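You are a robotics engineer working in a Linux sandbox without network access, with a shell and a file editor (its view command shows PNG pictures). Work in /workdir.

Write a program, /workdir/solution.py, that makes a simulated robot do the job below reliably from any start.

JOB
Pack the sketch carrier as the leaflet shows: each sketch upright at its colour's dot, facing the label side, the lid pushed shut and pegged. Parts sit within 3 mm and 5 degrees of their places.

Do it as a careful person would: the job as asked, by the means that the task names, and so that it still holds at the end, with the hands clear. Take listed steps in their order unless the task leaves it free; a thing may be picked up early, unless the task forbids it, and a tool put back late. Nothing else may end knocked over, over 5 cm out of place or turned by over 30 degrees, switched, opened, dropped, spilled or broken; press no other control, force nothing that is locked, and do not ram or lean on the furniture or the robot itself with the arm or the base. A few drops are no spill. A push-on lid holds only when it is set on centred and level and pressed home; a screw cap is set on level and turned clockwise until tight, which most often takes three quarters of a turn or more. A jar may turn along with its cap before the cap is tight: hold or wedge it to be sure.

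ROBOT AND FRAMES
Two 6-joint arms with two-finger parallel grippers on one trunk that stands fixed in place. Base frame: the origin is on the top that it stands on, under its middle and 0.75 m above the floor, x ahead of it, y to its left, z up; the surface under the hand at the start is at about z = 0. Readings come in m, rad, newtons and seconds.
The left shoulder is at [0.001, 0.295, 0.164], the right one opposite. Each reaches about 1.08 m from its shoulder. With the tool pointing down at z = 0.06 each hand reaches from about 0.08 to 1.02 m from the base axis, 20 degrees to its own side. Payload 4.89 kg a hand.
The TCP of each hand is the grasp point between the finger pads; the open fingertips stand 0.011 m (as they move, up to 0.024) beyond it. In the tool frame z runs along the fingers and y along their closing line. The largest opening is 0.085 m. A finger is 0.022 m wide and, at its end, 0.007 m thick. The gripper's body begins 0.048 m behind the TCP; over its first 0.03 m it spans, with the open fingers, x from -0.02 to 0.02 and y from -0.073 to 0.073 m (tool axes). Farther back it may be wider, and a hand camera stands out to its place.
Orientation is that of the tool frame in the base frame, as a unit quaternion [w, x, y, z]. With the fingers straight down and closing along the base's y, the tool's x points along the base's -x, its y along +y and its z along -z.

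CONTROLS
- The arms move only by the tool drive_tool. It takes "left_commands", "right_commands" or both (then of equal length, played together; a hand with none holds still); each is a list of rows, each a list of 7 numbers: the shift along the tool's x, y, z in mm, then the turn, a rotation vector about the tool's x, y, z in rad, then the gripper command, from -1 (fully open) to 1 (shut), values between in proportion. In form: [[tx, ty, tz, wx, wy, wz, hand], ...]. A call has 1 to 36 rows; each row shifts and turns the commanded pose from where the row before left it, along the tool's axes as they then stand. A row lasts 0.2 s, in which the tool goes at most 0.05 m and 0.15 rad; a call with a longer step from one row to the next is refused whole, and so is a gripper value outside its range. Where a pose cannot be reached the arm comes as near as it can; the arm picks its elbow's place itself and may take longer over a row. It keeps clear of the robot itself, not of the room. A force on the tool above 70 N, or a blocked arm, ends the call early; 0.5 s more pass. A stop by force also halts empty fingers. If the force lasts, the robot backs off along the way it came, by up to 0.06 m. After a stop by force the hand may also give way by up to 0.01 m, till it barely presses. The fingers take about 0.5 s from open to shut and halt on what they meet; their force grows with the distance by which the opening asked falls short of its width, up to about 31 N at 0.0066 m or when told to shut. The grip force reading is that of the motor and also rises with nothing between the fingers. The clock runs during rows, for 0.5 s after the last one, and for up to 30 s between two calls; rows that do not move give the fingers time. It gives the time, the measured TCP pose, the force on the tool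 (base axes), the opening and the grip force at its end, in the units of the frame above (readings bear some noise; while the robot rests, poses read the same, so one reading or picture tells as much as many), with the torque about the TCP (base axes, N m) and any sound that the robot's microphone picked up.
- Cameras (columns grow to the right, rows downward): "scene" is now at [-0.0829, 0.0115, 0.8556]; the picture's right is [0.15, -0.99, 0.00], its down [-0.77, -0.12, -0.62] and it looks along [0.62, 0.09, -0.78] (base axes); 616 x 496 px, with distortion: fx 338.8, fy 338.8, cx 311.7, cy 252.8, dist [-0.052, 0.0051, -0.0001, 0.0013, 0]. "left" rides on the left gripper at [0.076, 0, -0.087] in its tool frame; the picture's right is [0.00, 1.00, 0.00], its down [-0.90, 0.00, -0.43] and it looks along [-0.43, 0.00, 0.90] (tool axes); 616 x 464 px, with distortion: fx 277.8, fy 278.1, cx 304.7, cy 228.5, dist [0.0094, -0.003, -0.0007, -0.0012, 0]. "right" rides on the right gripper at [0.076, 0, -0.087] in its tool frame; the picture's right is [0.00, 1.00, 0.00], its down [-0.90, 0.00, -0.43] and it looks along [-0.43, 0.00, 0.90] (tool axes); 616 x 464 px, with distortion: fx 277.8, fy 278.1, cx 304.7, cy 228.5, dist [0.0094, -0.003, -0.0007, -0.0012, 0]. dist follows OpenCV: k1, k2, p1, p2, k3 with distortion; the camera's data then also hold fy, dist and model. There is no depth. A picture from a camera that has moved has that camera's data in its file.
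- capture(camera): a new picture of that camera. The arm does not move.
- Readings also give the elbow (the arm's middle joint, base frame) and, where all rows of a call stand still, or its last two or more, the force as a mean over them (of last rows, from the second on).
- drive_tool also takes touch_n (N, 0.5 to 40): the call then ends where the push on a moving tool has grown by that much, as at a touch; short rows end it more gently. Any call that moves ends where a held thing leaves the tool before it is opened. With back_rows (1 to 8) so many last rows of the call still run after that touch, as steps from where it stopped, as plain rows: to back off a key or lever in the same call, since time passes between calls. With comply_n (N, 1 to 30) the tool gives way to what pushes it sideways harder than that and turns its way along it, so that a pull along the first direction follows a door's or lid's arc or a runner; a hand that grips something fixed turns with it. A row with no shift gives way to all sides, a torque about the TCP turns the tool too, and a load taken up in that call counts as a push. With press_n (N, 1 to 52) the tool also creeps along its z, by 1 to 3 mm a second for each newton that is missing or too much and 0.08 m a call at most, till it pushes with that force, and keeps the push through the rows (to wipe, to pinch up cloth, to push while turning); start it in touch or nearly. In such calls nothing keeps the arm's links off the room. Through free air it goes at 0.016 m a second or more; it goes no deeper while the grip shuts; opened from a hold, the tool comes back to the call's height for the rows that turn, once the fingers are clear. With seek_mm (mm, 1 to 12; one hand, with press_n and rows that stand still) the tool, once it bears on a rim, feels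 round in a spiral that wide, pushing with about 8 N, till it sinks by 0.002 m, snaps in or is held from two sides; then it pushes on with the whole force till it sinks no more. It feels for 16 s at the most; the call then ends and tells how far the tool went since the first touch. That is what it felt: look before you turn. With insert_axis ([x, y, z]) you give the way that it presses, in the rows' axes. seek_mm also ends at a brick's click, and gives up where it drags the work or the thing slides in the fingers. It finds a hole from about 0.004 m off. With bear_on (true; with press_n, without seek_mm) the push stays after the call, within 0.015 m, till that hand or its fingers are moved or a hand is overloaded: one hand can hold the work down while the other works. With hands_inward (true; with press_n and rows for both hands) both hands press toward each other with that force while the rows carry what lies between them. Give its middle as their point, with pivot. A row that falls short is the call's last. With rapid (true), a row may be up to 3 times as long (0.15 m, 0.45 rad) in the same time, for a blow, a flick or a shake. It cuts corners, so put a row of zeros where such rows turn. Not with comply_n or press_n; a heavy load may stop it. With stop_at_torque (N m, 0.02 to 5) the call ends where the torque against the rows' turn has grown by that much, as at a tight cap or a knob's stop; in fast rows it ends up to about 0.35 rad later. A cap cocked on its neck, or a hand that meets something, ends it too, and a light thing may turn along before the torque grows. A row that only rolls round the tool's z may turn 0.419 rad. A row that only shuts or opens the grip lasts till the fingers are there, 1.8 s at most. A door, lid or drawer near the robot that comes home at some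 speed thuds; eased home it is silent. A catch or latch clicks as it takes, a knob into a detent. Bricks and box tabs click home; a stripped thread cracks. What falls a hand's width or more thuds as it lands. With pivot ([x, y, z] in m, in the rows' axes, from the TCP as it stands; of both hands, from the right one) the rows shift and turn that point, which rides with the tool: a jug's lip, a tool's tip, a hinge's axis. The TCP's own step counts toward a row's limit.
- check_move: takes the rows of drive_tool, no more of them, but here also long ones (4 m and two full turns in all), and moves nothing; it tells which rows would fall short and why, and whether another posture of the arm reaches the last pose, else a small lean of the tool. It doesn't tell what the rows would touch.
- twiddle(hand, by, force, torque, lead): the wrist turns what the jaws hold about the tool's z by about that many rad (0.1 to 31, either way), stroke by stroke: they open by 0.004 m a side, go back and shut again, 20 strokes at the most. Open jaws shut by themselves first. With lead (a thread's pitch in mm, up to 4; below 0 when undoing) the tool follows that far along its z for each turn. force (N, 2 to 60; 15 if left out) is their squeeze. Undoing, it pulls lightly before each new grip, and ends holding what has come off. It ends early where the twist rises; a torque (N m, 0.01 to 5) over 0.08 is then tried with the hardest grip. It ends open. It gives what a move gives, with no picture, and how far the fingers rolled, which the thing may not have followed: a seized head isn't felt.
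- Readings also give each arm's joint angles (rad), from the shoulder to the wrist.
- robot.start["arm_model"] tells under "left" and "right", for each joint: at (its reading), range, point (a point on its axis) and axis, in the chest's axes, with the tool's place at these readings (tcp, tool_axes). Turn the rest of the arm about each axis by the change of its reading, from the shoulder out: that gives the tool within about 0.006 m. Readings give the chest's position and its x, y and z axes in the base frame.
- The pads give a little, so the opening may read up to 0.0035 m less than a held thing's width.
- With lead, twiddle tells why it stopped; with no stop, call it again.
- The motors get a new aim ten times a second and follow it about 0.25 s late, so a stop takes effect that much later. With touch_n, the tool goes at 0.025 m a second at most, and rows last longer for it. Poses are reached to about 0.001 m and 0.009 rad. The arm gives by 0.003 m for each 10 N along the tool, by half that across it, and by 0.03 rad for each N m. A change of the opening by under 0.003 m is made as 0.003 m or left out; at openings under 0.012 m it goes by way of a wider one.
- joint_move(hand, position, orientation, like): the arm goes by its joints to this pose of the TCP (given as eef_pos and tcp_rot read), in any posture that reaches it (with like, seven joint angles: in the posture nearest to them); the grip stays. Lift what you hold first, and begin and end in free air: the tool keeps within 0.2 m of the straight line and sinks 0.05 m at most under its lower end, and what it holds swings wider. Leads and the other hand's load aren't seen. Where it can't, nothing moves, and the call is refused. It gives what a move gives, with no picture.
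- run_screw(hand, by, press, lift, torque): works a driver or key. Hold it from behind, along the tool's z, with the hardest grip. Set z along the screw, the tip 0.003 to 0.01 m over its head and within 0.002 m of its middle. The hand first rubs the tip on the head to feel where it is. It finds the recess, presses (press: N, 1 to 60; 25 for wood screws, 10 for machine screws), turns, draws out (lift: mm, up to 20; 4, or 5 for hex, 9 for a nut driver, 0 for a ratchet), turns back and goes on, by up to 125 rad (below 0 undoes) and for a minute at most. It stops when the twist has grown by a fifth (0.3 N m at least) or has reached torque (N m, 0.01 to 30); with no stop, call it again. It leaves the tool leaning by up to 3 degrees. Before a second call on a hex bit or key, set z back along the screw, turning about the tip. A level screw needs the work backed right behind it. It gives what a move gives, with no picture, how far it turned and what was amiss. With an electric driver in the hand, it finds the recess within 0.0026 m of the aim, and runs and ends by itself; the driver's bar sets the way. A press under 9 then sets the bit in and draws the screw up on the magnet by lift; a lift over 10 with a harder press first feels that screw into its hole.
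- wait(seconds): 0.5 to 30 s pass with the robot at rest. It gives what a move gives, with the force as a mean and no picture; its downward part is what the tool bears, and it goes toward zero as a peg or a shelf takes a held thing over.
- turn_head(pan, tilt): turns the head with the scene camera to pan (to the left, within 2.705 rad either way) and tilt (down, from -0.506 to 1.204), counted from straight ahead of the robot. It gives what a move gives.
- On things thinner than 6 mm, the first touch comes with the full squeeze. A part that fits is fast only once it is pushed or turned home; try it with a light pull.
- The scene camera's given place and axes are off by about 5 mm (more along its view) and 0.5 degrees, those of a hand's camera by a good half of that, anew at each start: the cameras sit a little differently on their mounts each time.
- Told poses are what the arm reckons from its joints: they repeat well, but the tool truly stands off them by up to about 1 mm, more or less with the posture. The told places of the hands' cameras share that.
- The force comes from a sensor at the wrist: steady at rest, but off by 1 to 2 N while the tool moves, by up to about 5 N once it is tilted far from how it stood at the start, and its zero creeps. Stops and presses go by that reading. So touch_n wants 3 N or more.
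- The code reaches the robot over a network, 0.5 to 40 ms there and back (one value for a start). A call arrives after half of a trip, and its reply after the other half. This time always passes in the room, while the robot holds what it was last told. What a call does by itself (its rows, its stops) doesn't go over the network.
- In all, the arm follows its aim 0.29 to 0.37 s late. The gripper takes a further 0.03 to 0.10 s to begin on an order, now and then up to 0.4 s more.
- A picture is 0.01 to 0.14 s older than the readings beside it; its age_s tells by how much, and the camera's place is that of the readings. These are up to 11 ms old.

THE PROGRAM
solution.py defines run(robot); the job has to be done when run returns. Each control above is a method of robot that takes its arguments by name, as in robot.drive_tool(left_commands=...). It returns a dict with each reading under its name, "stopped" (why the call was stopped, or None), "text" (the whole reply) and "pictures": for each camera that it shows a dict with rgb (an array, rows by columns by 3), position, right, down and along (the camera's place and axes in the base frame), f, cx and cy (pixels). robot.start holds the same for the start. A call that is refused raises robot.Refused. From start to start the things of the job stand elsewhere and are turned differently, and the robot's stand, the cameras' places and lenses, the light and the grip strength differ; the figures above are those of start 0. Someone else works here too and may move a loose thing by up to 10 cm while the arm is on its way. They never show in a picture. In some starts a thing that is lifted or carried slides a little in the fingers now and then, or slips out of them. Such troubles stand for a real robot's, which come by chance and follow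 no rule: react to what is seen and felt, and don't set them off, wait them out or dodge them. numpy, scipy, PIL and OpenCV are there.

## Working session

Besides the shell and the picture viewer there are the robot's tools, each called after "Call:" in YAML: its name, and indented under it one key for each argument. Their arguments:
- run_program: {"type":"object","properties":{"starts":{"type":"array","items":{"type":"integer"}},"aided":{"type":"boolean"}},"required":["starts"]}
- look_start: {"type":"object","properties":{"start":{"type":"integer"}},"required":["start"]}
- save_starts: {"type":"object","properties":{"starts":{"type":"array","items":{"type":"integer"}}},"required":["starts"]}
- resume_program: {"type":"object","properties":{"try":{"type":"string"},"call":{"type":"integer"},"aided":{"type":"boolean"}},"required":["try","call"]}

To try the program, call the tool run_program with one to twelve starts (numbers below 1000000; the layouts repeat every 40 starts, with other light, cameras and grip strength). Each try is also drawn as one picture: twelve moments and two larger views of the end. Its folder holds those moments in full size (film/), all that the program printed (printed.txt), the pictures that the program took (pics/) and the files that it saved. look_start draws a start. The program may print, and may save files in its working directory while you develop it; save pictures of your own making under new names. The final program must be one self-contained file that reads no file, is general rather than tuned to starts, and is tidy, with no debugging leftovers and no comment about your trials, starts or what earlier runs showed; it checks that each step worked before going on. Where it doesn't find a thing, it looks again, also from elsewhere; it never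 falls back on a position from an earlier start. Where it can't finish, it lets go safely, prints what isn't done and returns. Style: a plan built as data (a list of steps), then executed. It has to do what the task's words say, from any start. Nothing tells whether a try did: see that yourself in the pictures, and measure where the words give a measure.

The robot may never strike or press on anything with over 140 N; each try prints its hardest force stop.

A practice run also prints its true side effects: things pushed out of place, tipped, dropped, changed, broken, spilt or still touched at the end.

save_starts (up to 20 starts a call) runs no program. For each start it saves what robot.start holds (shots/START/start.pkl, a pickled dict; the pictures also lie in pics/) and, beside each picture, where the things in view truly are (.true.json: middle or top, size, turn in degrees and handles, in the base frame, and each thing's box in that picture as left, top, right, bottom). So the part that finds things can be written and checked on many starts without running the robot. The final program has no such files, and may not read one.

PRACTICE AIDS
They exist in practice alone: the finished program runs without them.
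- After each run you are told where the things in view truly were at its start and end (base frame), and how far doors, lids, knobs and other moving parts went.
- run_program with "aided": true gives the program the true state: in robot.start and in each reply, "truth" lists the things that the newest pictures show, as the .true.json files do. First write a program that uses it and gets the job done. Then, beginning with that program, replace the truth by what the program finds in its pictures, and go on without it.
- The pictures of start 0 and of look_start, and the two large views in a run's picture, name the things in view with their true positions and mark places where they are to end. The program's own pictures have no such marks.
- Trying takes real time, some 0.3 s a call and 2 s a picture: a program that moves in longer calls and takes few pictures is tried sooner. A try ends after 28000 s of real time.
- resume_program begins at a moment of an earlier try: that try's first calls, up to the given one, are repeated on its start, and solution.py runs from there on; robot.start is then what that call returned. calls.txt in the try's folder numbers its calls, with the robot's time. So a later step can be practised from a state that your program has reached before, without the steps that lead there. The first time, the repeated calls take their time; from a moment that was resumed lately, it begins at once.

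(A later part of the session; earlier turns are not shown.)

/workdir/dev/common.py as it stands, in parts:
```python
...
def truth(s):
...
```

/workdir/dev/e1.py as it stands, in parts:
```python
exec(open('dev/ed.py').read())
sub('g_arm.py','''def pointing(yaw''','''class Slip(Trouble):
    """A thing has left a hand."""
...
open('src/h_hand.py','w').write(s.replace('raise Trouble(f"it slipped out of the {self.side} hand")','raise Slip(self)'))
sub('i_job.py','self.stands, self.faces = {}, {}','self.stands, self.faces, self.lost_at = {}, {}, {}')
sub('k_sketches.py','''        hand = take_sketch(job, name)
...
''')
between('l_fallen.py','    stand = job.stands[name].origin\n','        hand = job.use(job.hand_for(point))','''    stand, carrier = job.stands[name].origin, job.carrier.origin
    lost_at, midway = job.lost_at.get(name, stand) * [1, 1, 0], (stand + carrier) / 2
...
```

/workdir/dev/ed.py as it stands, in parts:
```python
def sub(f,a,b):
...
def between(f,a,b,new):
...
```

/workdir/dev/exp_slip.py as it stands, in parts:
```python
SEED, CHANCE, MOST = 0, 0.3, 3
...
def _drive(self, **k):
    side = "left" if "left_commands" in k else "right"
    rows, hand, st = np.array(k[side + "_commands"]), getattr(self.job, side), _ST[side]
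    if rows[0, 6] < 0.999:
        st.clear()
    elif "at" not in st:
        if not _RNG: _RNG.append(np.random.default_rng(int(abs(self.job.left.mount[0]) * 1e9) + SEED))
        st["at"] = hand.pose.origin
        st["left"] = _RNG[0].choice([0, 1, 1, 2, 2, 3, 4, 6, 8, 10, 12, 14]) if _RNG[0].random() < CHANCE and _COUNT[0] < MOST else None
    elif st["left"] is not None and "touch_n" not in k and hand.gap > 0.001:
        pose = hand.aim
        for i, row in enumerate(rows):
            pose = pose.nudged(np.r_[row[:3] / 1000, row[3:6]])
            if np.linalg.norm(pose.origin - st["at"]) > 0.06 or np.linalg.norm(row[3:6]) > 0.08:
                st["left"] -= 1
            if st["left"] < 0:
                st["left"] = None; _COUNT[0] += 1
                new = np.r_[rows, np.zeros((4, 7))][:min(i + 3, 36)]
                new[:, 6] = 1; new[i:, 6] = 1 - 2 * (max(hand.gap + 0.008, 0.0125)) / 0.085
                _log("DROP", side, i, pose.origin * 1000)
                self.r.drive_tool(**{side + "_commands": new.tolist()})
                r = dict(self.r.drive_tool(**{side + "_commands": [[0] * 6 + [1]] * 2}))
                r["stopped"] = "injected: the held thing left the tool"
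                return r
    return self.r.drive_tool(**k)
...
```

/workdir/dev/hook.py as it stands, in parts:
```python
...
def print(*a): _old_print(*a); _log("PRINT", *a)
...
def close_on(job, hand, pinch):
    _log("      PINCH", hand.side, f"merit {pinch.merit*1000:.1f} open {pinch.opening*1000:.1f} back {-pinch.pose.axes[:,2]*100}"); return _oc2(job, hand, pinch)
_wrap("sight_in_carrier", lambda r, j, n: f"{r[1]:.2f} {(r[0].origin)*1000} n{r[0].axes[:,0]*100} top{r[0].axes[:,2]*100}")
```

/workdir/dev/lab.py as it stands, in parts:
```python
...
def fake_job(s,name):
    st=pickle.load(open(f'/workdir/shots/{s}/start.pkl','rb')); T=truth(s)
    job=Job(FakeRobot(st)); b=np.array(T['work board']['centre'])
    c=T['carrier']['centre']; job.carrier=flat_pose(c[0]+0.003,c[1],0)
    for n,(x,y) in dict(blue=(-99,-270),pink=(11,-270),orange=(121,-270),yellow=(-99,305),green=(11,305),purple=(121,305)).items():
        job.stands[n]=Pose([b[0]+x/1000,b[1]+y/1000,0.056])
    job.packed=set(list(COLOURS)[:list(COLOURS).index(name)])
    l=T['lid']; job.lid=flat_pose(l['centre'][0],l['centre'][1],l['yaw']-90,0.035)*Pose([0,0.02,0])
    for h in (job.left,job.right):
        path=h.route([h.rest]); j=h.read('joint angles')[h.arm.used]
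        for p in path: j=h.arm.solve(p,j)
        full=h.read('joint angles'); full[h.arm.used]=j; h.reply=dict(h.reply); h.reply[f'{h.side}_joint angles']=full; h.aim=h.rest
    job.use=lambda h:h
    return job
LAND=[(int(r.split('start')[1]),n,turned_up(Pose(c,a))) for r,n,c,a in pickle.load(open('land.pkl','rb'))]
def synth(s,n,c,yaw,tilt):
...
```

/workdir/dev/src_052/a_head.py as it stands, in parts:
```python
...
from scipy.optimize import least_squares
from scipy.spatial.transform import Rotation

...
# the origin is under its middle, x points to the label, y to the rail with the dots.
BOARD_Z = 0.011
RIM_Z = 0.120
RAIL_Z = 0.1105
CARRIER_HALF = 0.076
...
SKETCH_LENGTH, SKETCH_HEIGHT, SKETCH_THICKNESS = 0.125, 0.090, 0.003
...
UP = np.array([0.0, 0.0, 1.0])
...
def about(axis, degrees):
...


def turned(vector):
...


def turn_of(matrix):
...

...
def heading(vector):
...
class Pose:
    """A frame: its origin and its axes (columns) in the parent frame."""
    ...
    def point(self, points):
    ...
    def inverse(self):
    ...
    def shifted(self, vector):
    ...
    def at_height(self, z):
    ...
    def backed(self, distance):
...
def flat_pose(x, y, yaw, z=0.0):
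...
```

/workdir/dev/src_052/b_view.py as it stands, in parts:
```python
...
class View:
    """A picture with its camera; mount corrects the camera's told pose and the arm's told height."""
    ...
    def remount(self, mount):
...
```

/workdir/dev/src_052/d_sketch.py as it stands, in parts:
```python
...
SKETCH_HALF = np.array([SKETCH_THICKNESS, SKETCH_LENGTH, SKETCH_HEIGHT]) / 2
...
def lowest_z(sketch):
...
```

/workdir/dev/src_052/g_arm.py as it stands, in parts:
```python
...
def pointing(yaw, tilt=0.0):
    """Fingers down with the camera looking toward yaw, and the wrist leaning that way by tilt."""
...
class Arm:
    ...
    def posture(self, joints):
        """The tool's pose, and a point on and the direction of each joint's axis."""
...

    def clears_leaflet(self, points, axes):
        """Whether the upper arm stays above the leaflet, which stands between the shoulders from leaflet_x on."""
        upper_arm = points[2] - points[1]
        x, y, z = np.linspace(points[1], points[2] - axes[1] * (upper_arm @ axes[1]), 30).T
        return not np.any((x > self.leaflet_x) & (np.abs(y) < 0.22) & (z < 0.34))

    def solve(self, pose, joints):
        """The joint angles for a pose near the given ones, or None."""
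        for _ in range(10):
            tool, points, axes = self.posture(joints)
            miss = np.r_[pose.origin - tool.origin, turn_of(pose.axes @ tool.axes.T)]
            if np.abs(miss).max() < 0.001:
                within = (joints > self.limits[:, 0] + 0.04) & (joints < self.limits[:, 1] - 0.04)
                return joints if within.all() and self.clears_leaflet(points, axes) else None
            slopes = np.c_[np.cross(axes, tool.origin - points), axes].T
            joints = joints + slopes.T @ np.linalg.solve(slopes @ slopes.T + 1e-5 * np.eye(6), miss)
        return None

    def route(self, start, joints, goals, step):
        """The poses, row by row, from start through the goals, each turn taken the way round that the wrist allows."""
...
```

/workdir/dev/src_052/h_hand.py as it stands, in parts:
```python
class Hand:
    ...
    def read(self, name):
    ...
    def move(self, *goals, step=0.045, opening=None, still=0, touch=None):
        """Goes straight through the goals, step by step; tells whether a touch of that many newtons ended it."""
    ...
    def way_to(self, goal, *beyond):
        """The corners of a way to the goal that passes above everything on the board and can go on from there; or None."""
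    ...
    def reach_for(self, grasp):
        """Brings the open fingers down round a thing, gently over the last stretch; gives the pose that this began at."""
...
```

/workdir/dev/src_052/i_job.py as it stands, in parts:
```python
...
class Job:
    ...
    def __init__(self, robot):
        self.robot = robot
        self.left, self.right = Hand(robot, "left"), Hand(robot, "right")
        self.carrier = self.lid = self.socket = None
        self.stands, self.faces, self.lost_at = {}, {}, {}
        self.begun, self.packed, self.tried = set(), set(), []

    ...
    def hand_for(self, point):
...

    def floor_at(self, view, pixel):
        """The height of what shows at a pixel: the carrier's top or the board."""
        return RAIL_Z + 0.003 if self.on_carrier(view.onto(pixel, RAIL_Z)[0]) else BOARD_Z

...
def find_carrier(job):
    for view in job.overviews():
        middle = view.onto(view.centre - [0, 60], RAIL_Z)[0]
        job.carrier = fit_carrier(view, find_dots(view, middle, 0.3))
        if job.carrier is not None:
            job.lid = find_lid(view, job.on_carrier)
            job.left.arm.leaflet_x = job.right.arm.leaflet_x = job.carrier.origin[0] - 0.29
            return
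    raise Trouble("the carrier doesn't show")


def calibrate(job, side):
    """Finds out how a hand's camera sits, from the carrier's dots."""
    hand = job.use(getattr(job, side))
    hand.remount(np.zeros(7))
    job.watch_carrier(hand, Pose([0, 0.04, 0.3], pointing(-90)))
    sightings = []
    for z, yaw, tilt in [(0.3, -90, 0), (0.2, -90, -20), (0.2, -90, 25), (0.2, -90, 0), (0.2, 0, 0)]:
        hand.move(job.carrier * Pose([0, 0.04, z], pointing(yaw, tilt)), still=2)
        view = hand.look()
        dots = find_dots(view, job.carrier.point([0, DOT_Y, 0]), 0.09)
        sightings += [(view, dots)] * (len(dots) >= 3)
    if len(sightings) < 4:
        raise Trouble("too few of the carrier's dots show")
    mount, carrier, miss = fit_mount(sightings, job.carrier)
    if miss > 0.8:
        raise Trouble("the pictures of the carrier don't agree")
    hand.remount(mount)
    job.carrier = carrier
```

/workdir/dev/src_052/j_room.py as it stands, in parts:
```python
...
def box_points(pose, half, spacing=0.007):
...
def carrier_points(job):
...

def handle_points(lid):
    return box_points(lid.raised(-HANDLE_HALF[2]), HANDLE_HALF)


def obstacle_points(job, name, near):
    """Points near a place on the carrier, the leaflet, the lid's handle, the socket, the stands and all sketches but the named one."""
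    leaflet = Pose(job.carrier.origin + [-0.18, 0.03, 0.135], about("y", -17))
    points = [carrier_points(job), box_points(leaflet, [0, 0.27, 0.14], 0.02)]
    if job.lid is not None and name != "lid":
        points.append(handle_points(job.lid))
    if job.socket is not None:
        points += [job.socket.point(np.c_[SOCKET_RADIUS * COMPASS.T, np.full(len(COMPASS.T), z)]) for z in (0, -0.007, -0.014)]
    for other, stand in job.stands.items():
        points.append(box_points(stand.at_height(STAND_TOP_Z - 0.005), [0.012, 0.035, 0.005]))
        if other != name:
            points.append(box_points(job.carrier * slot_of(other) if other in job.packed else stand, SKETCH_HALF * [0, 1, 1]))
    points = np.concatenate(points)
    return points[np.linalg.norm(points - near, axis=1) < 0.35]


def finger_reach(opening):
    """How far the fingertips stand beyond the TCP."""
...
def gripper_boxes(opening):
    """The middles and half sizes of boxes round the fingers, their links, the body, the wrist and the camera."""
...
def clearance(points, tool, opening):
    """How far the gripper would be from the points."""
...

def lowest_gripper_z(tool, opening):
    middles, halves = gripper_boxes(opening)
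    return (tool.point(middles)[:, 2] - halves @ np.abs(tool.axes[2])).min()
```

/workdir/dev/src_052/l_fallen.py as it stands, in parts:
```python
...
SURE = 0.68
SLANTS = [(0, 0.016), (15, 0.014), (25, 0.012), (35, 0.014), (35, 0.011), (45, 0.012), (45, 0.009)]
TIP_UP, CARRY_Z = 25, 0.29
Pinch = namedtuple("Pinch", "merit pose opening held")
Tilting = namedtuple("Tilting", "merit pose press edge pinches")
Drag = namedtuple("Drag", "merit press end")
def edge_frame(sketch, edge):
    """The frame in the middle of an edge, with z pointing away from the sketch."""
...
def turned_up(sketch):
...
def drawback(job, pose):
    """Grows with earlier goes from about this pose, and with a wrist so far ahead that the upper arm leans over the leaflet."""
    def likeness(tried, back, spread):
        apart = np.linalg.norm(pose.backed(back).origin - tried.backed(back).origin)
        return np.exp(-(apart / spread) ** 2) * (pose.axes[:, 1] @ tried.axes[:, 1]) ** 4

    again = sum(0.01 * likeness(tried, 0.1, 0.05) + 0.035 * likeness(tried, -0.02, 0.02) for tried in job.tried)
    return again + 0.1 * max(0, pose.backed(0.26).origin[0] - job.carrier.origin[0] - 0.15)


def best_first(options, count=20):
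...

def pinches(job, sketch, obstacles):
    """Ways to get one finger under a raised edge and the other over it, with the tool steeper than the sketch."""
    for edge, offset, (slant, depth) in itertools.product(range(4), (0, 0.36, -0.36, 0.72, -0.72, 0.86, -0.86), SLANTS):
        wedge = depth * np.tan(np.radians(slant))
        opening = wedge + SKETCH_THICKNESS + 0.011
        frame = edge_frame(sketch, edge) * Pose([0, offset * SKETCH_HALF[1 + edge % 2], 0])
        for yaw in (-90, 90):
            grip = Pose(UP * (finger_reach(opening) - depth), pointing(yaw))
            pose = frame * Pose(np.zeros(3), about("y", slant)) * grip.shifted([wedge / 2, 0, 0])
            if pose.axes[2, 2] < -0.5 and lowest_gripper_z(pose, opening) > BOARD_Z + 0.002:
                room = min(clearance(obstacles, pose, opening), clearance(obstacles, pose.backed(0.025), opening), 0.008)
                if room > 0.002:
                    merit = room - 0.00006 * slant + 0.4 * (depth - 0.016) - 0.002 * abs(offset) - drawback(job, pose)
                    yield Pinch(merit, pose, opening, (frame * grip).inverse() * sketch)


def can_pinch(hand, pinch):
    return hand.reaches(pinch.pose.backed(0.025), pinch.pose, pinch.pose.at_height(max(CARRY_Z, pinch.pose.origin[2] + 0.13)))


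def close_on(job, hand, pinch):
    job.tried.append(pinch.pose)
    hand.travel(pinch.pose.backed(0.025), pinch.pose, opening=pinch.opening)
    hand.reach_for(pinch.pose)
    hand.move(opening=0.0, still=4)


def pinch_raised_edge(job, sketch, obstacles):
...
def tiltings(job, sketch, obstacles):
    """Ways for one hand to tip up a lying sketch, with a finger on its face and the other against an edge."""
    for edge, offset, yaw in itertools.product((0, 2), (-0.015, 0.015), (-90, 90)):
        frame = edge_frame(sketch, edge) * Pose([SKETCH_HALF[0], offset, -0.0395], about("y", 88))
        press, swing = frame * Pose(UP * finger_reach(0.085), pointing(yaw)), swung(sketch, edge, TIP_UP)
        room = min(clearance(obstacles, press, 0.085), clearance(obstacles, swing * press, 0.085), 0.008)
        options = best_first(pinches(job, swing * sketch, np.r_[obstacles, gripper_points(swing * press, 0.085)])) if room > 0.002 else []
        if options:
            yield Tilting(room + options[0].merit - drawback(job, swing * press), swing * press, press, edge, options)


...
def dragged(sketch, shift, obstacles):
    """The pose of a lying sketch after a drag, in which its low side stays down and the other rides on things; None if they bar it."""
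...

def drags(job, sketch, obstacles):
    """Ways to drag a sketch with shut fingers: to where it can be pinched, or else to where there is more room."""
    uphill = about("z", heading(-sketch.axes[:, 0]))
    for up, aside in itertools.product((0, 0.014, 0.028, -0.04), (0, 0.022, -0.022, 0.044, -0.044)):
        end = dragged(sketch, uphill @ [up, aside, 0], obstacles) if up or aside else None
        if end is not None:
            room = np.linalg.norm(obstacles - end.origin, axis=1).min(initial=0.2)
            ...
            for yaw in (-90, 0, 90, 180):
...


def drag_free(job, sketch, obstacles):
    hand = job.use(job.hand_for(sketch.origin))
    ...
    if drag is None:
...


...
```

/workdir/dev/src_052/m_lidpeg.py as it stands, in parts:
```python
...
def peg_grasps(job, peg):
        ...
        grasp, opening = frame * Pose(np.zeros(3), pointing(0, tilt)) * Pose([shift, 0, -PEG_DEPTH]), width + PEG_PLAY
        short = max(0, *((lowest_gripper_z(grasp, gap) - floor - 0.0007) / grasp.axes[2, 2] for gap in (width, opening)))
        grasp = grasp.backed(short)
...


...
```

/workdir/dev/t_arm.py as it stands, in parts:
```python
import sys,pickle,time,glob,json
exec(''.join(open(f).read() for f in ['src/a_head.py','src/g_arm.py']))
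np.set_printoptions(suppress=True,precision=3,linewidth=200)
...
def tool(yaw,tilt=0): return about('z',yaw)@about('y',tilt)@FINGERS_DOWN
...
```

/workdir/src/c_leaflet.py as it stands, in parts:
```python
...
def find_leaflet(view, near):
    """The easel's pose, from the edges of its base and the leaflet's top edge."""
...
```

```bash
cd /workdir; python3 - <<'EOF'
exec(open('dev/ed.py').read())
sub('a_head.py','''BOARD_Z = 0.011
''','''BOARD_Z = 0.011
BOARD_MIDDLE, BOARD_HALF = (0.035, 0.044, 0.0), np.array([0.165, 0.38])
''')
between('g_arm.py','    def clears_leaflet(','    def solve(','''    def links(self, joints):
        """Points along the middle of each link, from the upper arm to the wrist."""
        _, points, axes = self.posture(joints)
        ends = np.array([points[1], points[2] - axes[1] * ((points[2] - points[1]) @ axes[1]), *points[2:]])
        return np.linspace(ends[:-1], ends[1:], 30, axis=1)

    def clears_leaflet(self, joints):
        """Whether the upper arm stays above the leaflet, which stands between the shoulders from leaflet_x on."""
        x, y, z = self.links(joints)[0].T
        return not np.any((x > self.leaflet_x) & (np.abs(y) < 0.22) & (z < 0.34))

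    def distance_from(self, points, pose):
        """How near the links' middles come to the points with the tool in that pose, whatever its roll."""
        lean = turned(np.cross(self.tool.axes[:, 2], pose.axes[:, 2]) / np.sinc(np.arccos(min(1, self.tool.axes[:, 2] @ pose.axes[:, 2])) / np.pi))
        joints = self.solve(Pose(pose.origin, lean @ self.tool.axes), self.rest)
        return np.inf if joints is None else cdist(self.links(joints).reshape(-1, 3), points).min()

''')
sub('g_arm.py','self.clears_leaflet(points, axes)','self.clears_leaflet(joints)')
sub('a_head.py','from scipy.spatial.transform','from scipy.spatial.distance import cdist\nfrom scipy.spatial.transform')
sub('i_job.py','self.carrier = self.lid = self.socket = None','self.board = self.leaflet = self.carrier = self.lid = self.socket = None')
sub('i_job.py','''    def floor_at(''','''    def on_board(self, points, margin=0.0):
        return np.all(np.abs(self.board.inverse().point(points)[..., :2]) < BOARD_HALF + margin, -1)

    def floor_at(''')
sub('i_job.py','''            job.left.arm.leaflet_x''','''            job.leaflet = find_leaflet(View(job.robot.start["pictures"]["scene"]), job.carrier.origin + [-0.275, 0.03, 0])
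            job.left.arm.leaflet_x''')
sub('i_job.py','''    job.carrier = carrier
''','''    job.carrier, job.board = carrier, carrier * Pose(BOARD_MIDDLE)
''') if False else None
s=open('src/i_job.py').read()
s=s.replace("    hand.remount(mount)\n    job.carrier = carrier\n","    hand.remount(mount)\n    job.carrier, job.board = carrier, carrier * Pose(BOARD_MIDDLE)\n"); open('src/i_job.py','w').write(s)
sub('j_room.py','''def handle_points(''','''def leaflet_points(job):
    return box_points(job.leaflet * LEAFLET_SHEET, LEAFLET_HALF, 0.02)


def handle_points(''')
sub('j_room.py','''    leaflet = Pose(job.carrier.origin + [-0.18, 0.03, 0.135], about("y", -17))
    points = [carrier_points(job), box_points(leaflet, [0, 0.27, 0.14], 0.02)]
''','''    points = [carrier_points(job), leaflet_points(job)]
''')
s=open('src/j_room.py').read()
s=s[:s.index('def lowest_gripper_z')]+'''def gripper_corners(tool, opening):
    middles, halves = gripper_boxes(opening)
    return tool.point([middles + halves * signs for signs in itertools.product((-1, 1), repeat=3)]).reshape(-1, 3)


def floor_gap(job, tool, opening):
    """How far the gripper would be above the board, or above the table beside it."""
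    corners = gripper_corners(tool, opening)
    return (corners[:, 2] - BOARD_Z * job.on_board(corners, 0.004)).min()
'''
open('src/j_room.py','w').write(s)
sub('m_lidpeg.py','lowest_gripper_z(grasp, gap)','gripper_corners(grasp, gap)[:, 2].min()')

sub('l_fallen.py','''SLANTS = [(0, 0.016), (15, 0.014), (25, 0.012), (35, 0.014), (35, 0.011), (45, 0.012), (45, 0.009)]
''','''# The tool's slant against the sketch, how deep the fingers come in, and how far they then slide in under a low edge.
ENTRIES = [(0, 0.016, 0), (15, 0.014, 0), (25, 0.012, 0), (35, 0.014, 0), (35, 0.011, 0), (45, 0.012, 0), (45, 0.009, 0),
           (35, 0.004, 0.011), (35, 0.001, 0.011)]
''')
sub('l_fallen.py','"merit pose opening held")','"merit pose slide opening held")')
sub('l_fallen.py','''and with a wrist so far ahead that the upper arm leans over the leaflet."""''','''and with an arm that would push the leaflet."""''')
sub('l_fallen.py','''    return again + 0.1 * max(0, pose.backed(0.26).origin[0] - job.carrier.origin[0] - 0.15)
''','''    return again + 10 * max(0, 0.065 - job.hand_for(pose.backed(0.2).origin).arm.distance_from(leaflet_points(job), pose)) ** 2
''')
between('l_fallen.py','def pinches(','def can_pinch(','''def pinches(job, sketch, obstacles):
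    """Ways to get one finger under a raised or overhanging edge and the other over it, with the tool steeper than the sketch."""
    for edge, offset, (slant, depth, slide) in itertools.product(range(4), (0, 0.36, -0.36, 0.72, -0.72, 0.86, -0.86), ENTRIES):
        wedge, held_depth = depth * np.tan(np.radians(slant)), depth + 0.75 * slide
        opening = wedge + SKETCH_THICKNESS + 0.011
        frame = edge_frame(sketch, edge) * Pose([0, offset * SKETCH_HALF[1 + edge % 2], 0])
        for yaw in (-90, 90):
            pose = frame * Pose(np.zeros(3), about("y", slant)) * Pose([wedge / 2, 0, finger_reach(opening) - depth], pointing(yaw))
            end = pose.shifted(-slide * frame.axes[:, 2])
            if pose.axes[2, 2] < -0.5 and min(floor_gap(job, at, opening) for at in (pose, end)) > (-0.001 if slide else 0.002):
                room = min(0.008, *(clearance(obstacles, at, opening) for at in (pose.backed(0.025), pose, end)))
                if room > 0.002:
                    merit = room - 0.00006 * slant + 0.4 * (held_depth - 0.016) - 0.3 * slide - 0.002 * abs(offset) - drawback(job, pose)
                    grip = frame * Pose(UP * (finger_reach(opening) - held_depth), pointing(yaw))
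                    yield Pinch(merit, pose, end.origin - pose.origin, opening, grip.inverse() * sketch)


''')
sub('l_fallen.py','''    hand.reach_for(pinch.pose)
''','''    hand.reach_for(pinch.pose)
    if pinch.slide.any():
        hand.move(hand.aim.shifted(pinch.slide), step=0.003)
''')
sub('l_fallen.py','''        room = min(clearance(obstacles, press, 0.085), clearance(obstacles, swing * press, 0.085), 0.008)
''','''        if job.on_board(edge_frame(sketch, edge + 2).origin, 0.005) != job.on_board(sketch.origin) or floor_gap(job, press, 0.085) < -0.004:
            continue
        room = min(clearance(obstacles, press, 0.085), clearance(obstacles, swing * press, 0.085), 0.008)
''')
between('l_fallen.py','def drags(','def drag_free(','''def drag_lines(job, sketch, obstacles):
    """The merit and the ends of each line along which a sketch may be dragged: to where it can be pinched, or has more room.

    One that has tipped over the board's edge is pressed flat at its high side and drawn back.
    """
    uphill = about("z", heading(-sketch.axes[:, 0] if sketch.axes[2, 0] < 0.9995 else sketch.axes[:, 2]))
    high_side = Pose(sketch.origin + 0.034 * uphill[:, 0]).at_height(BOARD_Z + SKETCH_THICKNESS).origin
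    if lowest_z(sketch) < BOARD_Z / 2 and job.on_board(high_side):
        yield from ((up, high_side, high_side + up * uphill[:, 0]) for up in (0.008, 0.013, 0.02, 0.03, 0.045))
        return
    for up, aside in itertools.product((0, 0.014, 0.028, -0.04), (0, 0.022, -0.022, 0.044, -0.044)):
        end = dragged(sketch, uphill @ [up, aside, 0], obstacles) if up or aside else None
        if end is not None and job.on_board(end.origin, -0.004) >= job.on_board(sketch.origin, -0.004):
            room = np.linalg.norm(obstacles - end.origin, axis=1).min(initial=0.2)
            merit = max((pinch.merit for pinch in pinches(job, end, obstacles)), default=room - 1)
            spot = [SKETCH_HALF[0], *(-0.015 * uphill[:, 0] @ sketch.axes[:, 1:])]
            yield merit - 0.02 * abs(aside), sketch.point(spot), end.point(spot)


def drags(job, sketch, obstacles):
    """Ways to drag a sketch with shut fingers."""
    for (merit, *ends), yaw in itertools.product(drag_lines(job, sketch, obstacles), (-90, 0, 90, 180)):
        poses = [Pose(point, pointing(yaw)).backed(finger_reach(0)) for point in ends]
        if all(clearance(obstacles, pose, 0) > 0.003 for pose in poses):
            yield Drag(merit, *poses)


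''')
EOF
cd dev; python3 - <<'EOF'
s=open('lab.py').read()
s=s.replace("    job.use=lambda h:h\n","    job.use=lambda h:h\n    job.board=Pose([b[0],b[1],0]); job.leaflet=find_leaflet(View(st['pictures']['scene']),job.carrier.origin+[-0.275,0.03,0]); job.left.arm.leaflet_x=job.right.arm.leaflet_x=job.carrier.origin[0]-0.29\n")
open('lab.py','w').write(s)
EOF
cat > tA.py <<'EOF'
from lab import *
for s,n,c,yaw,tilt in [(9,'blue',(440.5,-271,12.5),90,90),(14,'blue',(390,-220,12.5),90,90),(11,'yellow',(380.7,255.6,11.7),90,102.5),(11,'yellow',(393,255.6,12.5),90,90),(14,'purple',(618.7,352.7,21.1),90,101.6)]:
    T=truth(s); job=fake_job(s,n)
    sk=turned_up(Pose(np.array(c)/1000,about('z',yaw-90)@about('y',tilt)))
    ob=obstacle_points(job,n,sk.origin); t0=time.time()
    ps=best_first(pinches(job,sk,ob),1000)
    print(s,n,'n',sk.axes[:,0],len(ps),f'{time.time()-t0:.1f}s',len(list(tiltings(job,sk,ob))),f'{time.time()-t0:.1f}s')
    seen=set()
    for p in ps:
        h=job.hand_for(p.pose.backed(0.2).origin); key=tuple(np.round(p.pose.axes[:,2]*3)),p.slide.any()
        if key in seen: continue
        seen.add(key)
        print(f'    {p.merit*1000:.1f}',h.side,p.pose.origin*1000,'back',-p.pose.axes[:,2],'slide',p.slide*1000,f'open {p.opening*1000:.0f} gap {h.arm.distance_from(leaflet_points(job),p.pose)*1000:.0f} floor {floor_gap(job,p.pose,p.opening)*1000:.1f}',can_pinch(h,p))
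    for d in best_first(drags(job,sk,ob),3): print('    drag',f'{d.merit*1000:.1f}',d.press.origin*1000,d.end.origin*1000,f'{time.time()-t0:.1f}s')
EOF
python3 tA.py
```

```text
9 blue n [-0.  0.  1.] 14 0.4s 0 0.5s
    -0.1 right [ 377.18 -271.     25.76] back [-0.82  0.    0.57] slide [11.  0.  0.] open 15 gap inf floor -0.4 False
    -1.5 right [ 408.1  -351.82   25.76] back [-0.   -0.82  0.57] slide [ 0. 11.  0.] open 15 gap 148 floor -0.4 True
    drag -0.5 [ 425.5 -271.    38. ] [ 425.5 -293.    38. ] 1.4s
    drag -0.5 [ 425.5 -271.    38. ] [ 425.5 -293.    38. ] 1.4s
    drag -0.5 [ 425.5 -271.    38. ] [ 425.5 -293.    38. ] 1.4s
14 blue n [-0.  0.  1.] 16 0.4s 0 0.4s
    -0.1 right [ 326.68 -220.     25.76] back [-0.82  0.    0.57] slide [11.  0.  0.] open 15 gap inf floor -0.4 False
    -1.5 right [ 357.6  -300.82   25.76] back [-0.   -0.82  0.57] slide [ 0. 11.  0.] open 15 gap 201 floor -0.4 True
    drag -0.5 [ 375. -220.   38.] [ 375. -198.   38.] 2.3s
    drag -0.5 [ 375. -220.   38.] [ 375. -198.   38.] 2.3s
    drag -0.5 [ 375. -220.   38.] [ 375. -198.   38.] 2.3s
11 yellow n [0.22 0.   0.98] 69 1.0s 0 1.0s
    4.9 left [329.5  255.6   30.54] back [-0.79  0.    0.61] slide [0. 0. 0.] open 20 gap inf floor 2.2 False
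    3.7 left [336.03 255.6   33.76] back [-0.54  0.    0.84] slide [0. 0. 0.] open 26 gap inf floor 3.3 False
    1.1 left [324.63 255.6   36.76] back [-0.68  0.    0.74] slide [10.74  0.   -2.38] open 17 gap inf floor 8.4 False
    -0.3 left [351.74 333.26  30.75] back [0.12 0.82 0.56] slide [  0. -11.   0.] open 17 gap inf floor 2.1 True
    drag -910.2 [395.32 255.6   33.99] [365.95 255.6   27.5 ] 3.2s
    drag -910.2 [395.32 255.6   33.99] [365.95 255.6   27.5 ] 3.2s
    drag -910.2 [395.32 255.6   33.99] [365.95 255.6   27.5 ] 3.2s
11 yellow n [-0.  0.  1.] 18 0.3s 0 0.3s
    -0.1 left [329.68 255.6   25.76] back [-0.82  0.    0.57] slide [11.  0.  0.] open 15 gap inf floor -0.4 False
    -1.5 left [360.6  336.42  25.76] back [0.   0.82 0.57] slide [  0. -11.   0.] open 15 gap inf floor -0.4 True
    drag -0.5 [378.  255.6  38. ] [378.  277.6  38. ] 1.8s
    drag -0.5 [378.  255.6  38. ] [378.  277.6  38. ] 1.8s
    drag -0.5 [378.  255.6  38. ] [378.  277.6  38. ] 1.8s
14 purple n [0.2  0.   0.98] 20 0.5s 0 0.6s
    -0.6 left [562.24 298.95  45.27] back [-0.69  0.    0.73] slide [10.78  0.   -2.21] open 17 gap inf floor 5.9 True
    -4.0 left [570.64 298.95  44.35] back [-0.55  0.    0.83] slide [0. 0. 0.] open 23 gap 43 floor 3.4 True
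    -14.4 left [589.44 430.36  39.69] back [0.12 0.82 0.56] slide [  0. -11.   0.] open 17 gap 28 floor 0.1 True
    drag 4.7 [633.4  352.7   43.61] [606.66 308.7   46.98] 15.9s
    drag 4.7 [633.4  352.7   43.61] [606.66 308.7   46.98] 15.9s
    drag 4.7 [633.4  352.7   43.61] [606.66 308.7   46.98] 15.9s
```

```bash
cd /workdir/dev; cat > tB.py <<'EOF'
from lab import *
job=fake_job(14,'purple'); rng=np.random.default_rng(0); n=bad=0; t=0; E=[]
for i in range(300):
    o=np.array([rng.uniform(.33,.72),rng.uniform(-.35,.42),rng.uniform(.02,.12)])
    pose=Pose(o,pointing(rng.uniform(0,360),rng.uniform(0,58))@about('z',rng.uniform(0,360)))
    h=job.hand_for(pose.backed(.2).origin); w=h.way_to(pose)
    if w is None: continue
    j=h.read('joint angles')[h.arm.used]
    for p in h.route(w): j=h.arm.solve(p,j)
    true=cdist(h.arm.links(j).reshape(-1,3),leaflet_points(job)).min()
    t0=time.time(); d=h.arm.distance_from(leaflet_points(job),pose); t+=time.time()-t0; n+=1
    if not abs(d-true)<0.003: bad+=1; E.append(np.r_[o*1000,-pose.axes[:,2]*100,true*1000,d*1000])
print(n,bad,t/n); print(np.array(E)[:12])
EOF
python3 tB.py
```

```text
282 15 0.003584483836559539
[[ 362.77  291.14   98.71    5.17   77.36   63.15   23.2      inf]
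 [ 501.75  385.03   69.99  -52.38   26.59   80.93   15.42     inf]
 [ 333.88  -68.91   27.86  -15.72  -22.4    96.18   33.97     inf]
 [ 362.66 -101.25  112.76  -77.57   13.48   61.65    7.66     inf]
 [ 376.4   -21.24   82.36  -47.19   45.75   75.36    6.07     inf]
 [ 453.33  -59.94   69.42  -72.86   12.73   67.3     7.59     inf]
 [ 478.55 -162.45   49.44  -72.47   39.89   56.19    2.78     inf]
 [ 438.08  193.7    74.55  -57.35   22.67   78.72   30.02     inf]
 [ 331.84  -35.05   63.44  -62.24  -13.01   77.18    7.86     inf]
 [ 441.7   269.38   38.75  -45.07   42.43   78.54   24.68     inf]
 [ 508.95  240.93  110.62  -63.01   50.06   59.36   26.05     inf]
 [ 397.08  299.6    64.91  -65.24  -25.73   71.29    6.55     inf]]
```

```bash
cd /workdir/dev; cat > tB2.py <<'EOF'
from lab import *
job=fake_job(11,'yellow')
for o,hd,tl in [((.3606,.3364,.026),90,55),((.562,.299,.045),180,43),((.36277,.29114,.0987),86,51),((.4533,-.06,.069),170,48)]:
    pose=Pose(o,pointing(hd,tl)); h=job.hand_for(pose.backed(.2).origin); A=h.arm
    for roll in (0,180):
        w=h.way_to(pose*flat_pose(0,0,roll))
        if w is None: continue
        j=h.read('joint angles')[A.used]
        for p in h.route(w): j=A.solve(p,j)
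        print(h.side,'route',j,cdist(A.links(j).reshape(-1,3),leaflet_points(job)).min(1).reshape(5,-1).min(1)*1000)
    lean = turned(np.cross(A.tool.axes[:, 2], pose.axes[:, 2]) / np.sinc(np.arccos(min(1, A.tool.axes[:, 2] @ pose.axes[:, 2])) / np.pi))
    P=Pose(pose.origin, lean @ A.tool.axes); joints=A.rest
    for _ in range(10):
        tool, points, axes = A.posture(joints)
        miss = np.r_[P.origin - tool.origin, turn_of(P.axes @ tool.axes.T)]
        slopes = np.c_[np.cross(axes, tool.origin - points), axes].T
        joints = joints + slopes.T @ np.linalg.solve(slopes @ slopes.T + 1e-5 * np.eye(6), miss)
        if _ in (0,1,9): print('    ',joints,np.abs(miss).max())
EOF
python3 tB2.py
```

```text
left route [-0.79  0.11  2.57  1.88  0.96  0.51] [174.42 376.97 381.04 338.91 314.88]
left route [-0.79  0.11  2.57  1.88  0.96 -2.63] [174.43 376.98 381.05 338.92 314.89]
     [-0.31 -1.05  3.64  3.01  0.71 -0.31] 0.9591295296604628
     [ 1.83 -2.98  2.14  1.08  1.5   2.54] 0.6375201051757223
     [ 3.21 -2.54  2.14 -0.49  2.53  3.25] 1.5956184706844567e-09
left route [-0.04  0.48  2.5   3.73  1.54 -0.03] [146.   310.11 277.37 156.45 156.45]
     [ 0.13 -0.58  3.16  3.25  1.9   0.13] 0.7484914483543098
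     [ -1.5  -11.5    2.11  -8.21   0.63  -1.26] 0.3135795825732556
     [ -3.26 -13.01   3.47  -4.32  -0.29   2.96] 1.149252221628509
left route [-0.61 -0.17  2.5   1.67  0.92  0.66] [157.79 357.3  352.77 296.77 274.07]
left route [-0.61 -0.17  2.5   1.67  0.92 -2.48] [157.79 357.29 352.77 296.77 274.08]
     [-0.22 -0.89  3.26  2.7   0.74 -0.22] 0.8871881086290637
     [-3.23  8.65  3.63  8.86 -0.29 -4.56] 0.5422668931111099
     [-11.23  21.28 -13.56   2.2    1.27 -36.39] 1.039812273363894
left route [ 0.85  0.58  2.11  3.41  2.05 -2.65] [201.15 259.96  58.4    2.47   3.61]
left route [0.85 0.58 2.11 3.41 2.05 0.49] [201.15 259.94  58.38   2.48   3.6 ]
     [ 0.8  -0.3   2.82  3.33  1.8   0.8 ] 0.8230117633087756
     [0.94 1.52 2.34 4.56 2.11 0.72] 0.2841675421423289
     [0.85 0.58 2.11 3.41 2.05 0.67] 1.6653345369377348e-16
```

```bash
cd /workdir; python3 - <<'EOF'
exec(open('dev/ed.py').read())
sub('g_arm.py','''            joints = joints + slopes.T @ np.linalg.solve(slopes @ slopes.T + 1e-5 * np.eye(6), miss)
''','''            change = slopes.T @ np.linalg.solve(slopes @ slopes.T + 1e-5 * np.eye(6), miss)
            joints = joints + change / max(1, np.abs(change).max() / 0.6)
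''')
sub('g_arm.py','''        lean = turned(np.cross(self.tool.axes[:, 2], pose.axes[:, 2]) / np.sinc(np.arccos(min(1, self.tool.axes[:, 2] @ pose.axes[:, 2])) / np.pi))
        joints = self.solve(Pose(pose.origin, lean @ self.tool.axes), self.rest)
        return np.inf if''','''        yaw, tilt = heading(-pose.axes[:, 2]), np.degrees(np.arccos(min(1, -pose.axes[2, 2])))
        joints = self.solve(Pose(pose.origin, pointing(yaw, tilt) @ about("z", yaw)), self.rest)
        return 0.0 if''')
sub('g_arm.py','''with the tool in that pose, whatever its roll."""''','''with the tool in that pose, whatever its roll; 0 if out of reach."""''')
EOF
cd dev; python3 tB.py; sed -i 's/90,102.5/90,77.5/; s/90,101.6/90,78.4/' tA.py; python3 tA.py
```

```text
282 0 0.0027980339442584532
[]
9 blue n [-0.  0.  1.] 14 0.4s 0 0.4s
    -1.5 right [ 408.1  -351.82   25.76] back [-0.   -0.82  0.57] slide [ 0. 11.  0.] open 15 gap 148 floor -0.4 True
    -42.4 right [ 377.18 -271.     25.76] back [-0.82  0.    0.57] slide [11.  0.  0.] open 15 gap 0 floor -0.4 False
    drag -2.0 [ 425.5 -271.    38. ] [ 425.5 -293.    38. ] 1.3s
    drag -2.0 [ 425.5 -271.    38. ] [ 425.5 -293.    38. ] 1.3s
    drag -2.0 [ 425.5 -271.    38. ] [ 425.5 -293.    38. ] 1.3s
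14 blue n [-0.  0.  1.] 16 0.4s 0 0.4s
    -0.8 right [ 326.68 -197.5    25.76] back [-0.82  0.    0.57] slide [11.  0.  0.] open 15 gap 88 floor -0.4 False
    -1.5 right [ 357.6  -300.82   25.76] back [-0.   -0.82  0.57] slide [ 0. 11.  0.] open 15 gap 201 floor -0.4 True
    drag -0.5 [ 375. -220.   38.] [ 375. -198.   38.] 2.1s
    drag -0.5 [ 375. -220.   38.] [ 375. -198.   38.] 2.1s
    drag -0.5 [ 375. -220.   38.] [ 375. -198.   38.] 2.1s
11 yellow n [-0.22  0.    0.98] 0 0.1s 3 5.3s
    drag 13.0 [414.7 255.6  38. ] [427.7 255.6  38. ] 5.4s
    drag 13.0 [414.7 255.6  38. ] [427.7 255.6  38. ] 5.4s
    drag 8.0 [414.7 255.6  38. ] [422.7 255.6  38. ] 5.4s
11 yellow n [-0.  0.  1.] 18 0.3s 0 0.3s
    -1.5 left [360.6  336.42  25.76] back [0.   0.82 0.57] slide [  0. -11.   0.] open 15 gap 174 floor -0.4 True
    -1.8 left [329.68 201.85  25.76] back [-0.82  0.    0.57] slide [11.  0.  0.] open 15 gap 76 floor -0.4 False
    drag -0.5 [378.  255.6  38. ] [378.  277.6  38. ] 1.9s
    drag -0.5 [378.  255.6  38. ] [378.  277.6  38. ] 1.9s
    drag -0.5 [378.  255.6  38. ] [378.  277.6  38. ] 1.9s
14 purple n [-0.2   0.    0.98] 20 0.5s 0 0.5s
    -14.8 left [647.77 433.52  40.6 ] back [-0.12  0.82  0.56] slide [  0. -11.   0.] open 15 gap 29 floor 1.8 True
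    -27.7 left [666.76 298.95  44.35] back [0.55 0.   0.83] slide [0. 0. 0.] open 23 gap 12 floor 3.4 True
    -29.7 left [675.16 298.95  45.27] back [0.69 0.   0.73] slide [-10.78   0.    -2.21] open 17 gap 11 floor 5.9 True
    drag -0.4 [604.   352.7   43.61] [630.37 352.7   47.77] 16.7s
    drag -0.4 [604.   352.7   43.61] [630.37 352.7   47.77] 16.7s
    drag -0.4 [604.   352.7   43.61] [630.37 352.7   47.77] 16.7s
```

```bash
cd /workdir; python3 - <<'EOF'
exec(open('dev/ed.py').read())
sub('l_fallen.py','again + 10 * max(0, 0.065 - ','again + 20 * max(0, 0.05 - ')
s=open('dev/exp_slip.py').read()
s=s.replace('''_RNG[0].choice([0, 1, 1, 2, 2, 3, 4, 6, 8, 10, 12, 14]) if _RNG[0].random() < CHANCE and _COUNT[0] < MOST else None''','''_RNG[0].choice([0, 1, 1, 2, 2]) if _FIRST[0] else None; _FIRST[0] = False''')
s+='''
_FIRST = [False]
_ops = take_standing
def take_standing(job, name):
    _FIRST[0] = name not in job.faces
    return _ops(job, name)
PLAN = [s for s in PLAN if "lid" not in s.what and (s.action is not pack_sketch or s.arguments[0] in ("blue", "yellow"))]
GOES, ROUNDS = 3, 1
'''
open('dev/exp_near.py','w').write(s)
s=open('dev/hook.py').read()
s=s.replace('''back {-pinch.pose.axes[:,2]*100}"); return''','''back {-pinch.pose.axes[:,2]*100} slide {pinch.slide*1000}"); return''')
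open('dev/hook.py','w').write(s)
EOF
python3 dev/build.py hook exp_near; python3 -m pyflakes solution.py 2>/dev/null | head
```

```text
2243 lines
```

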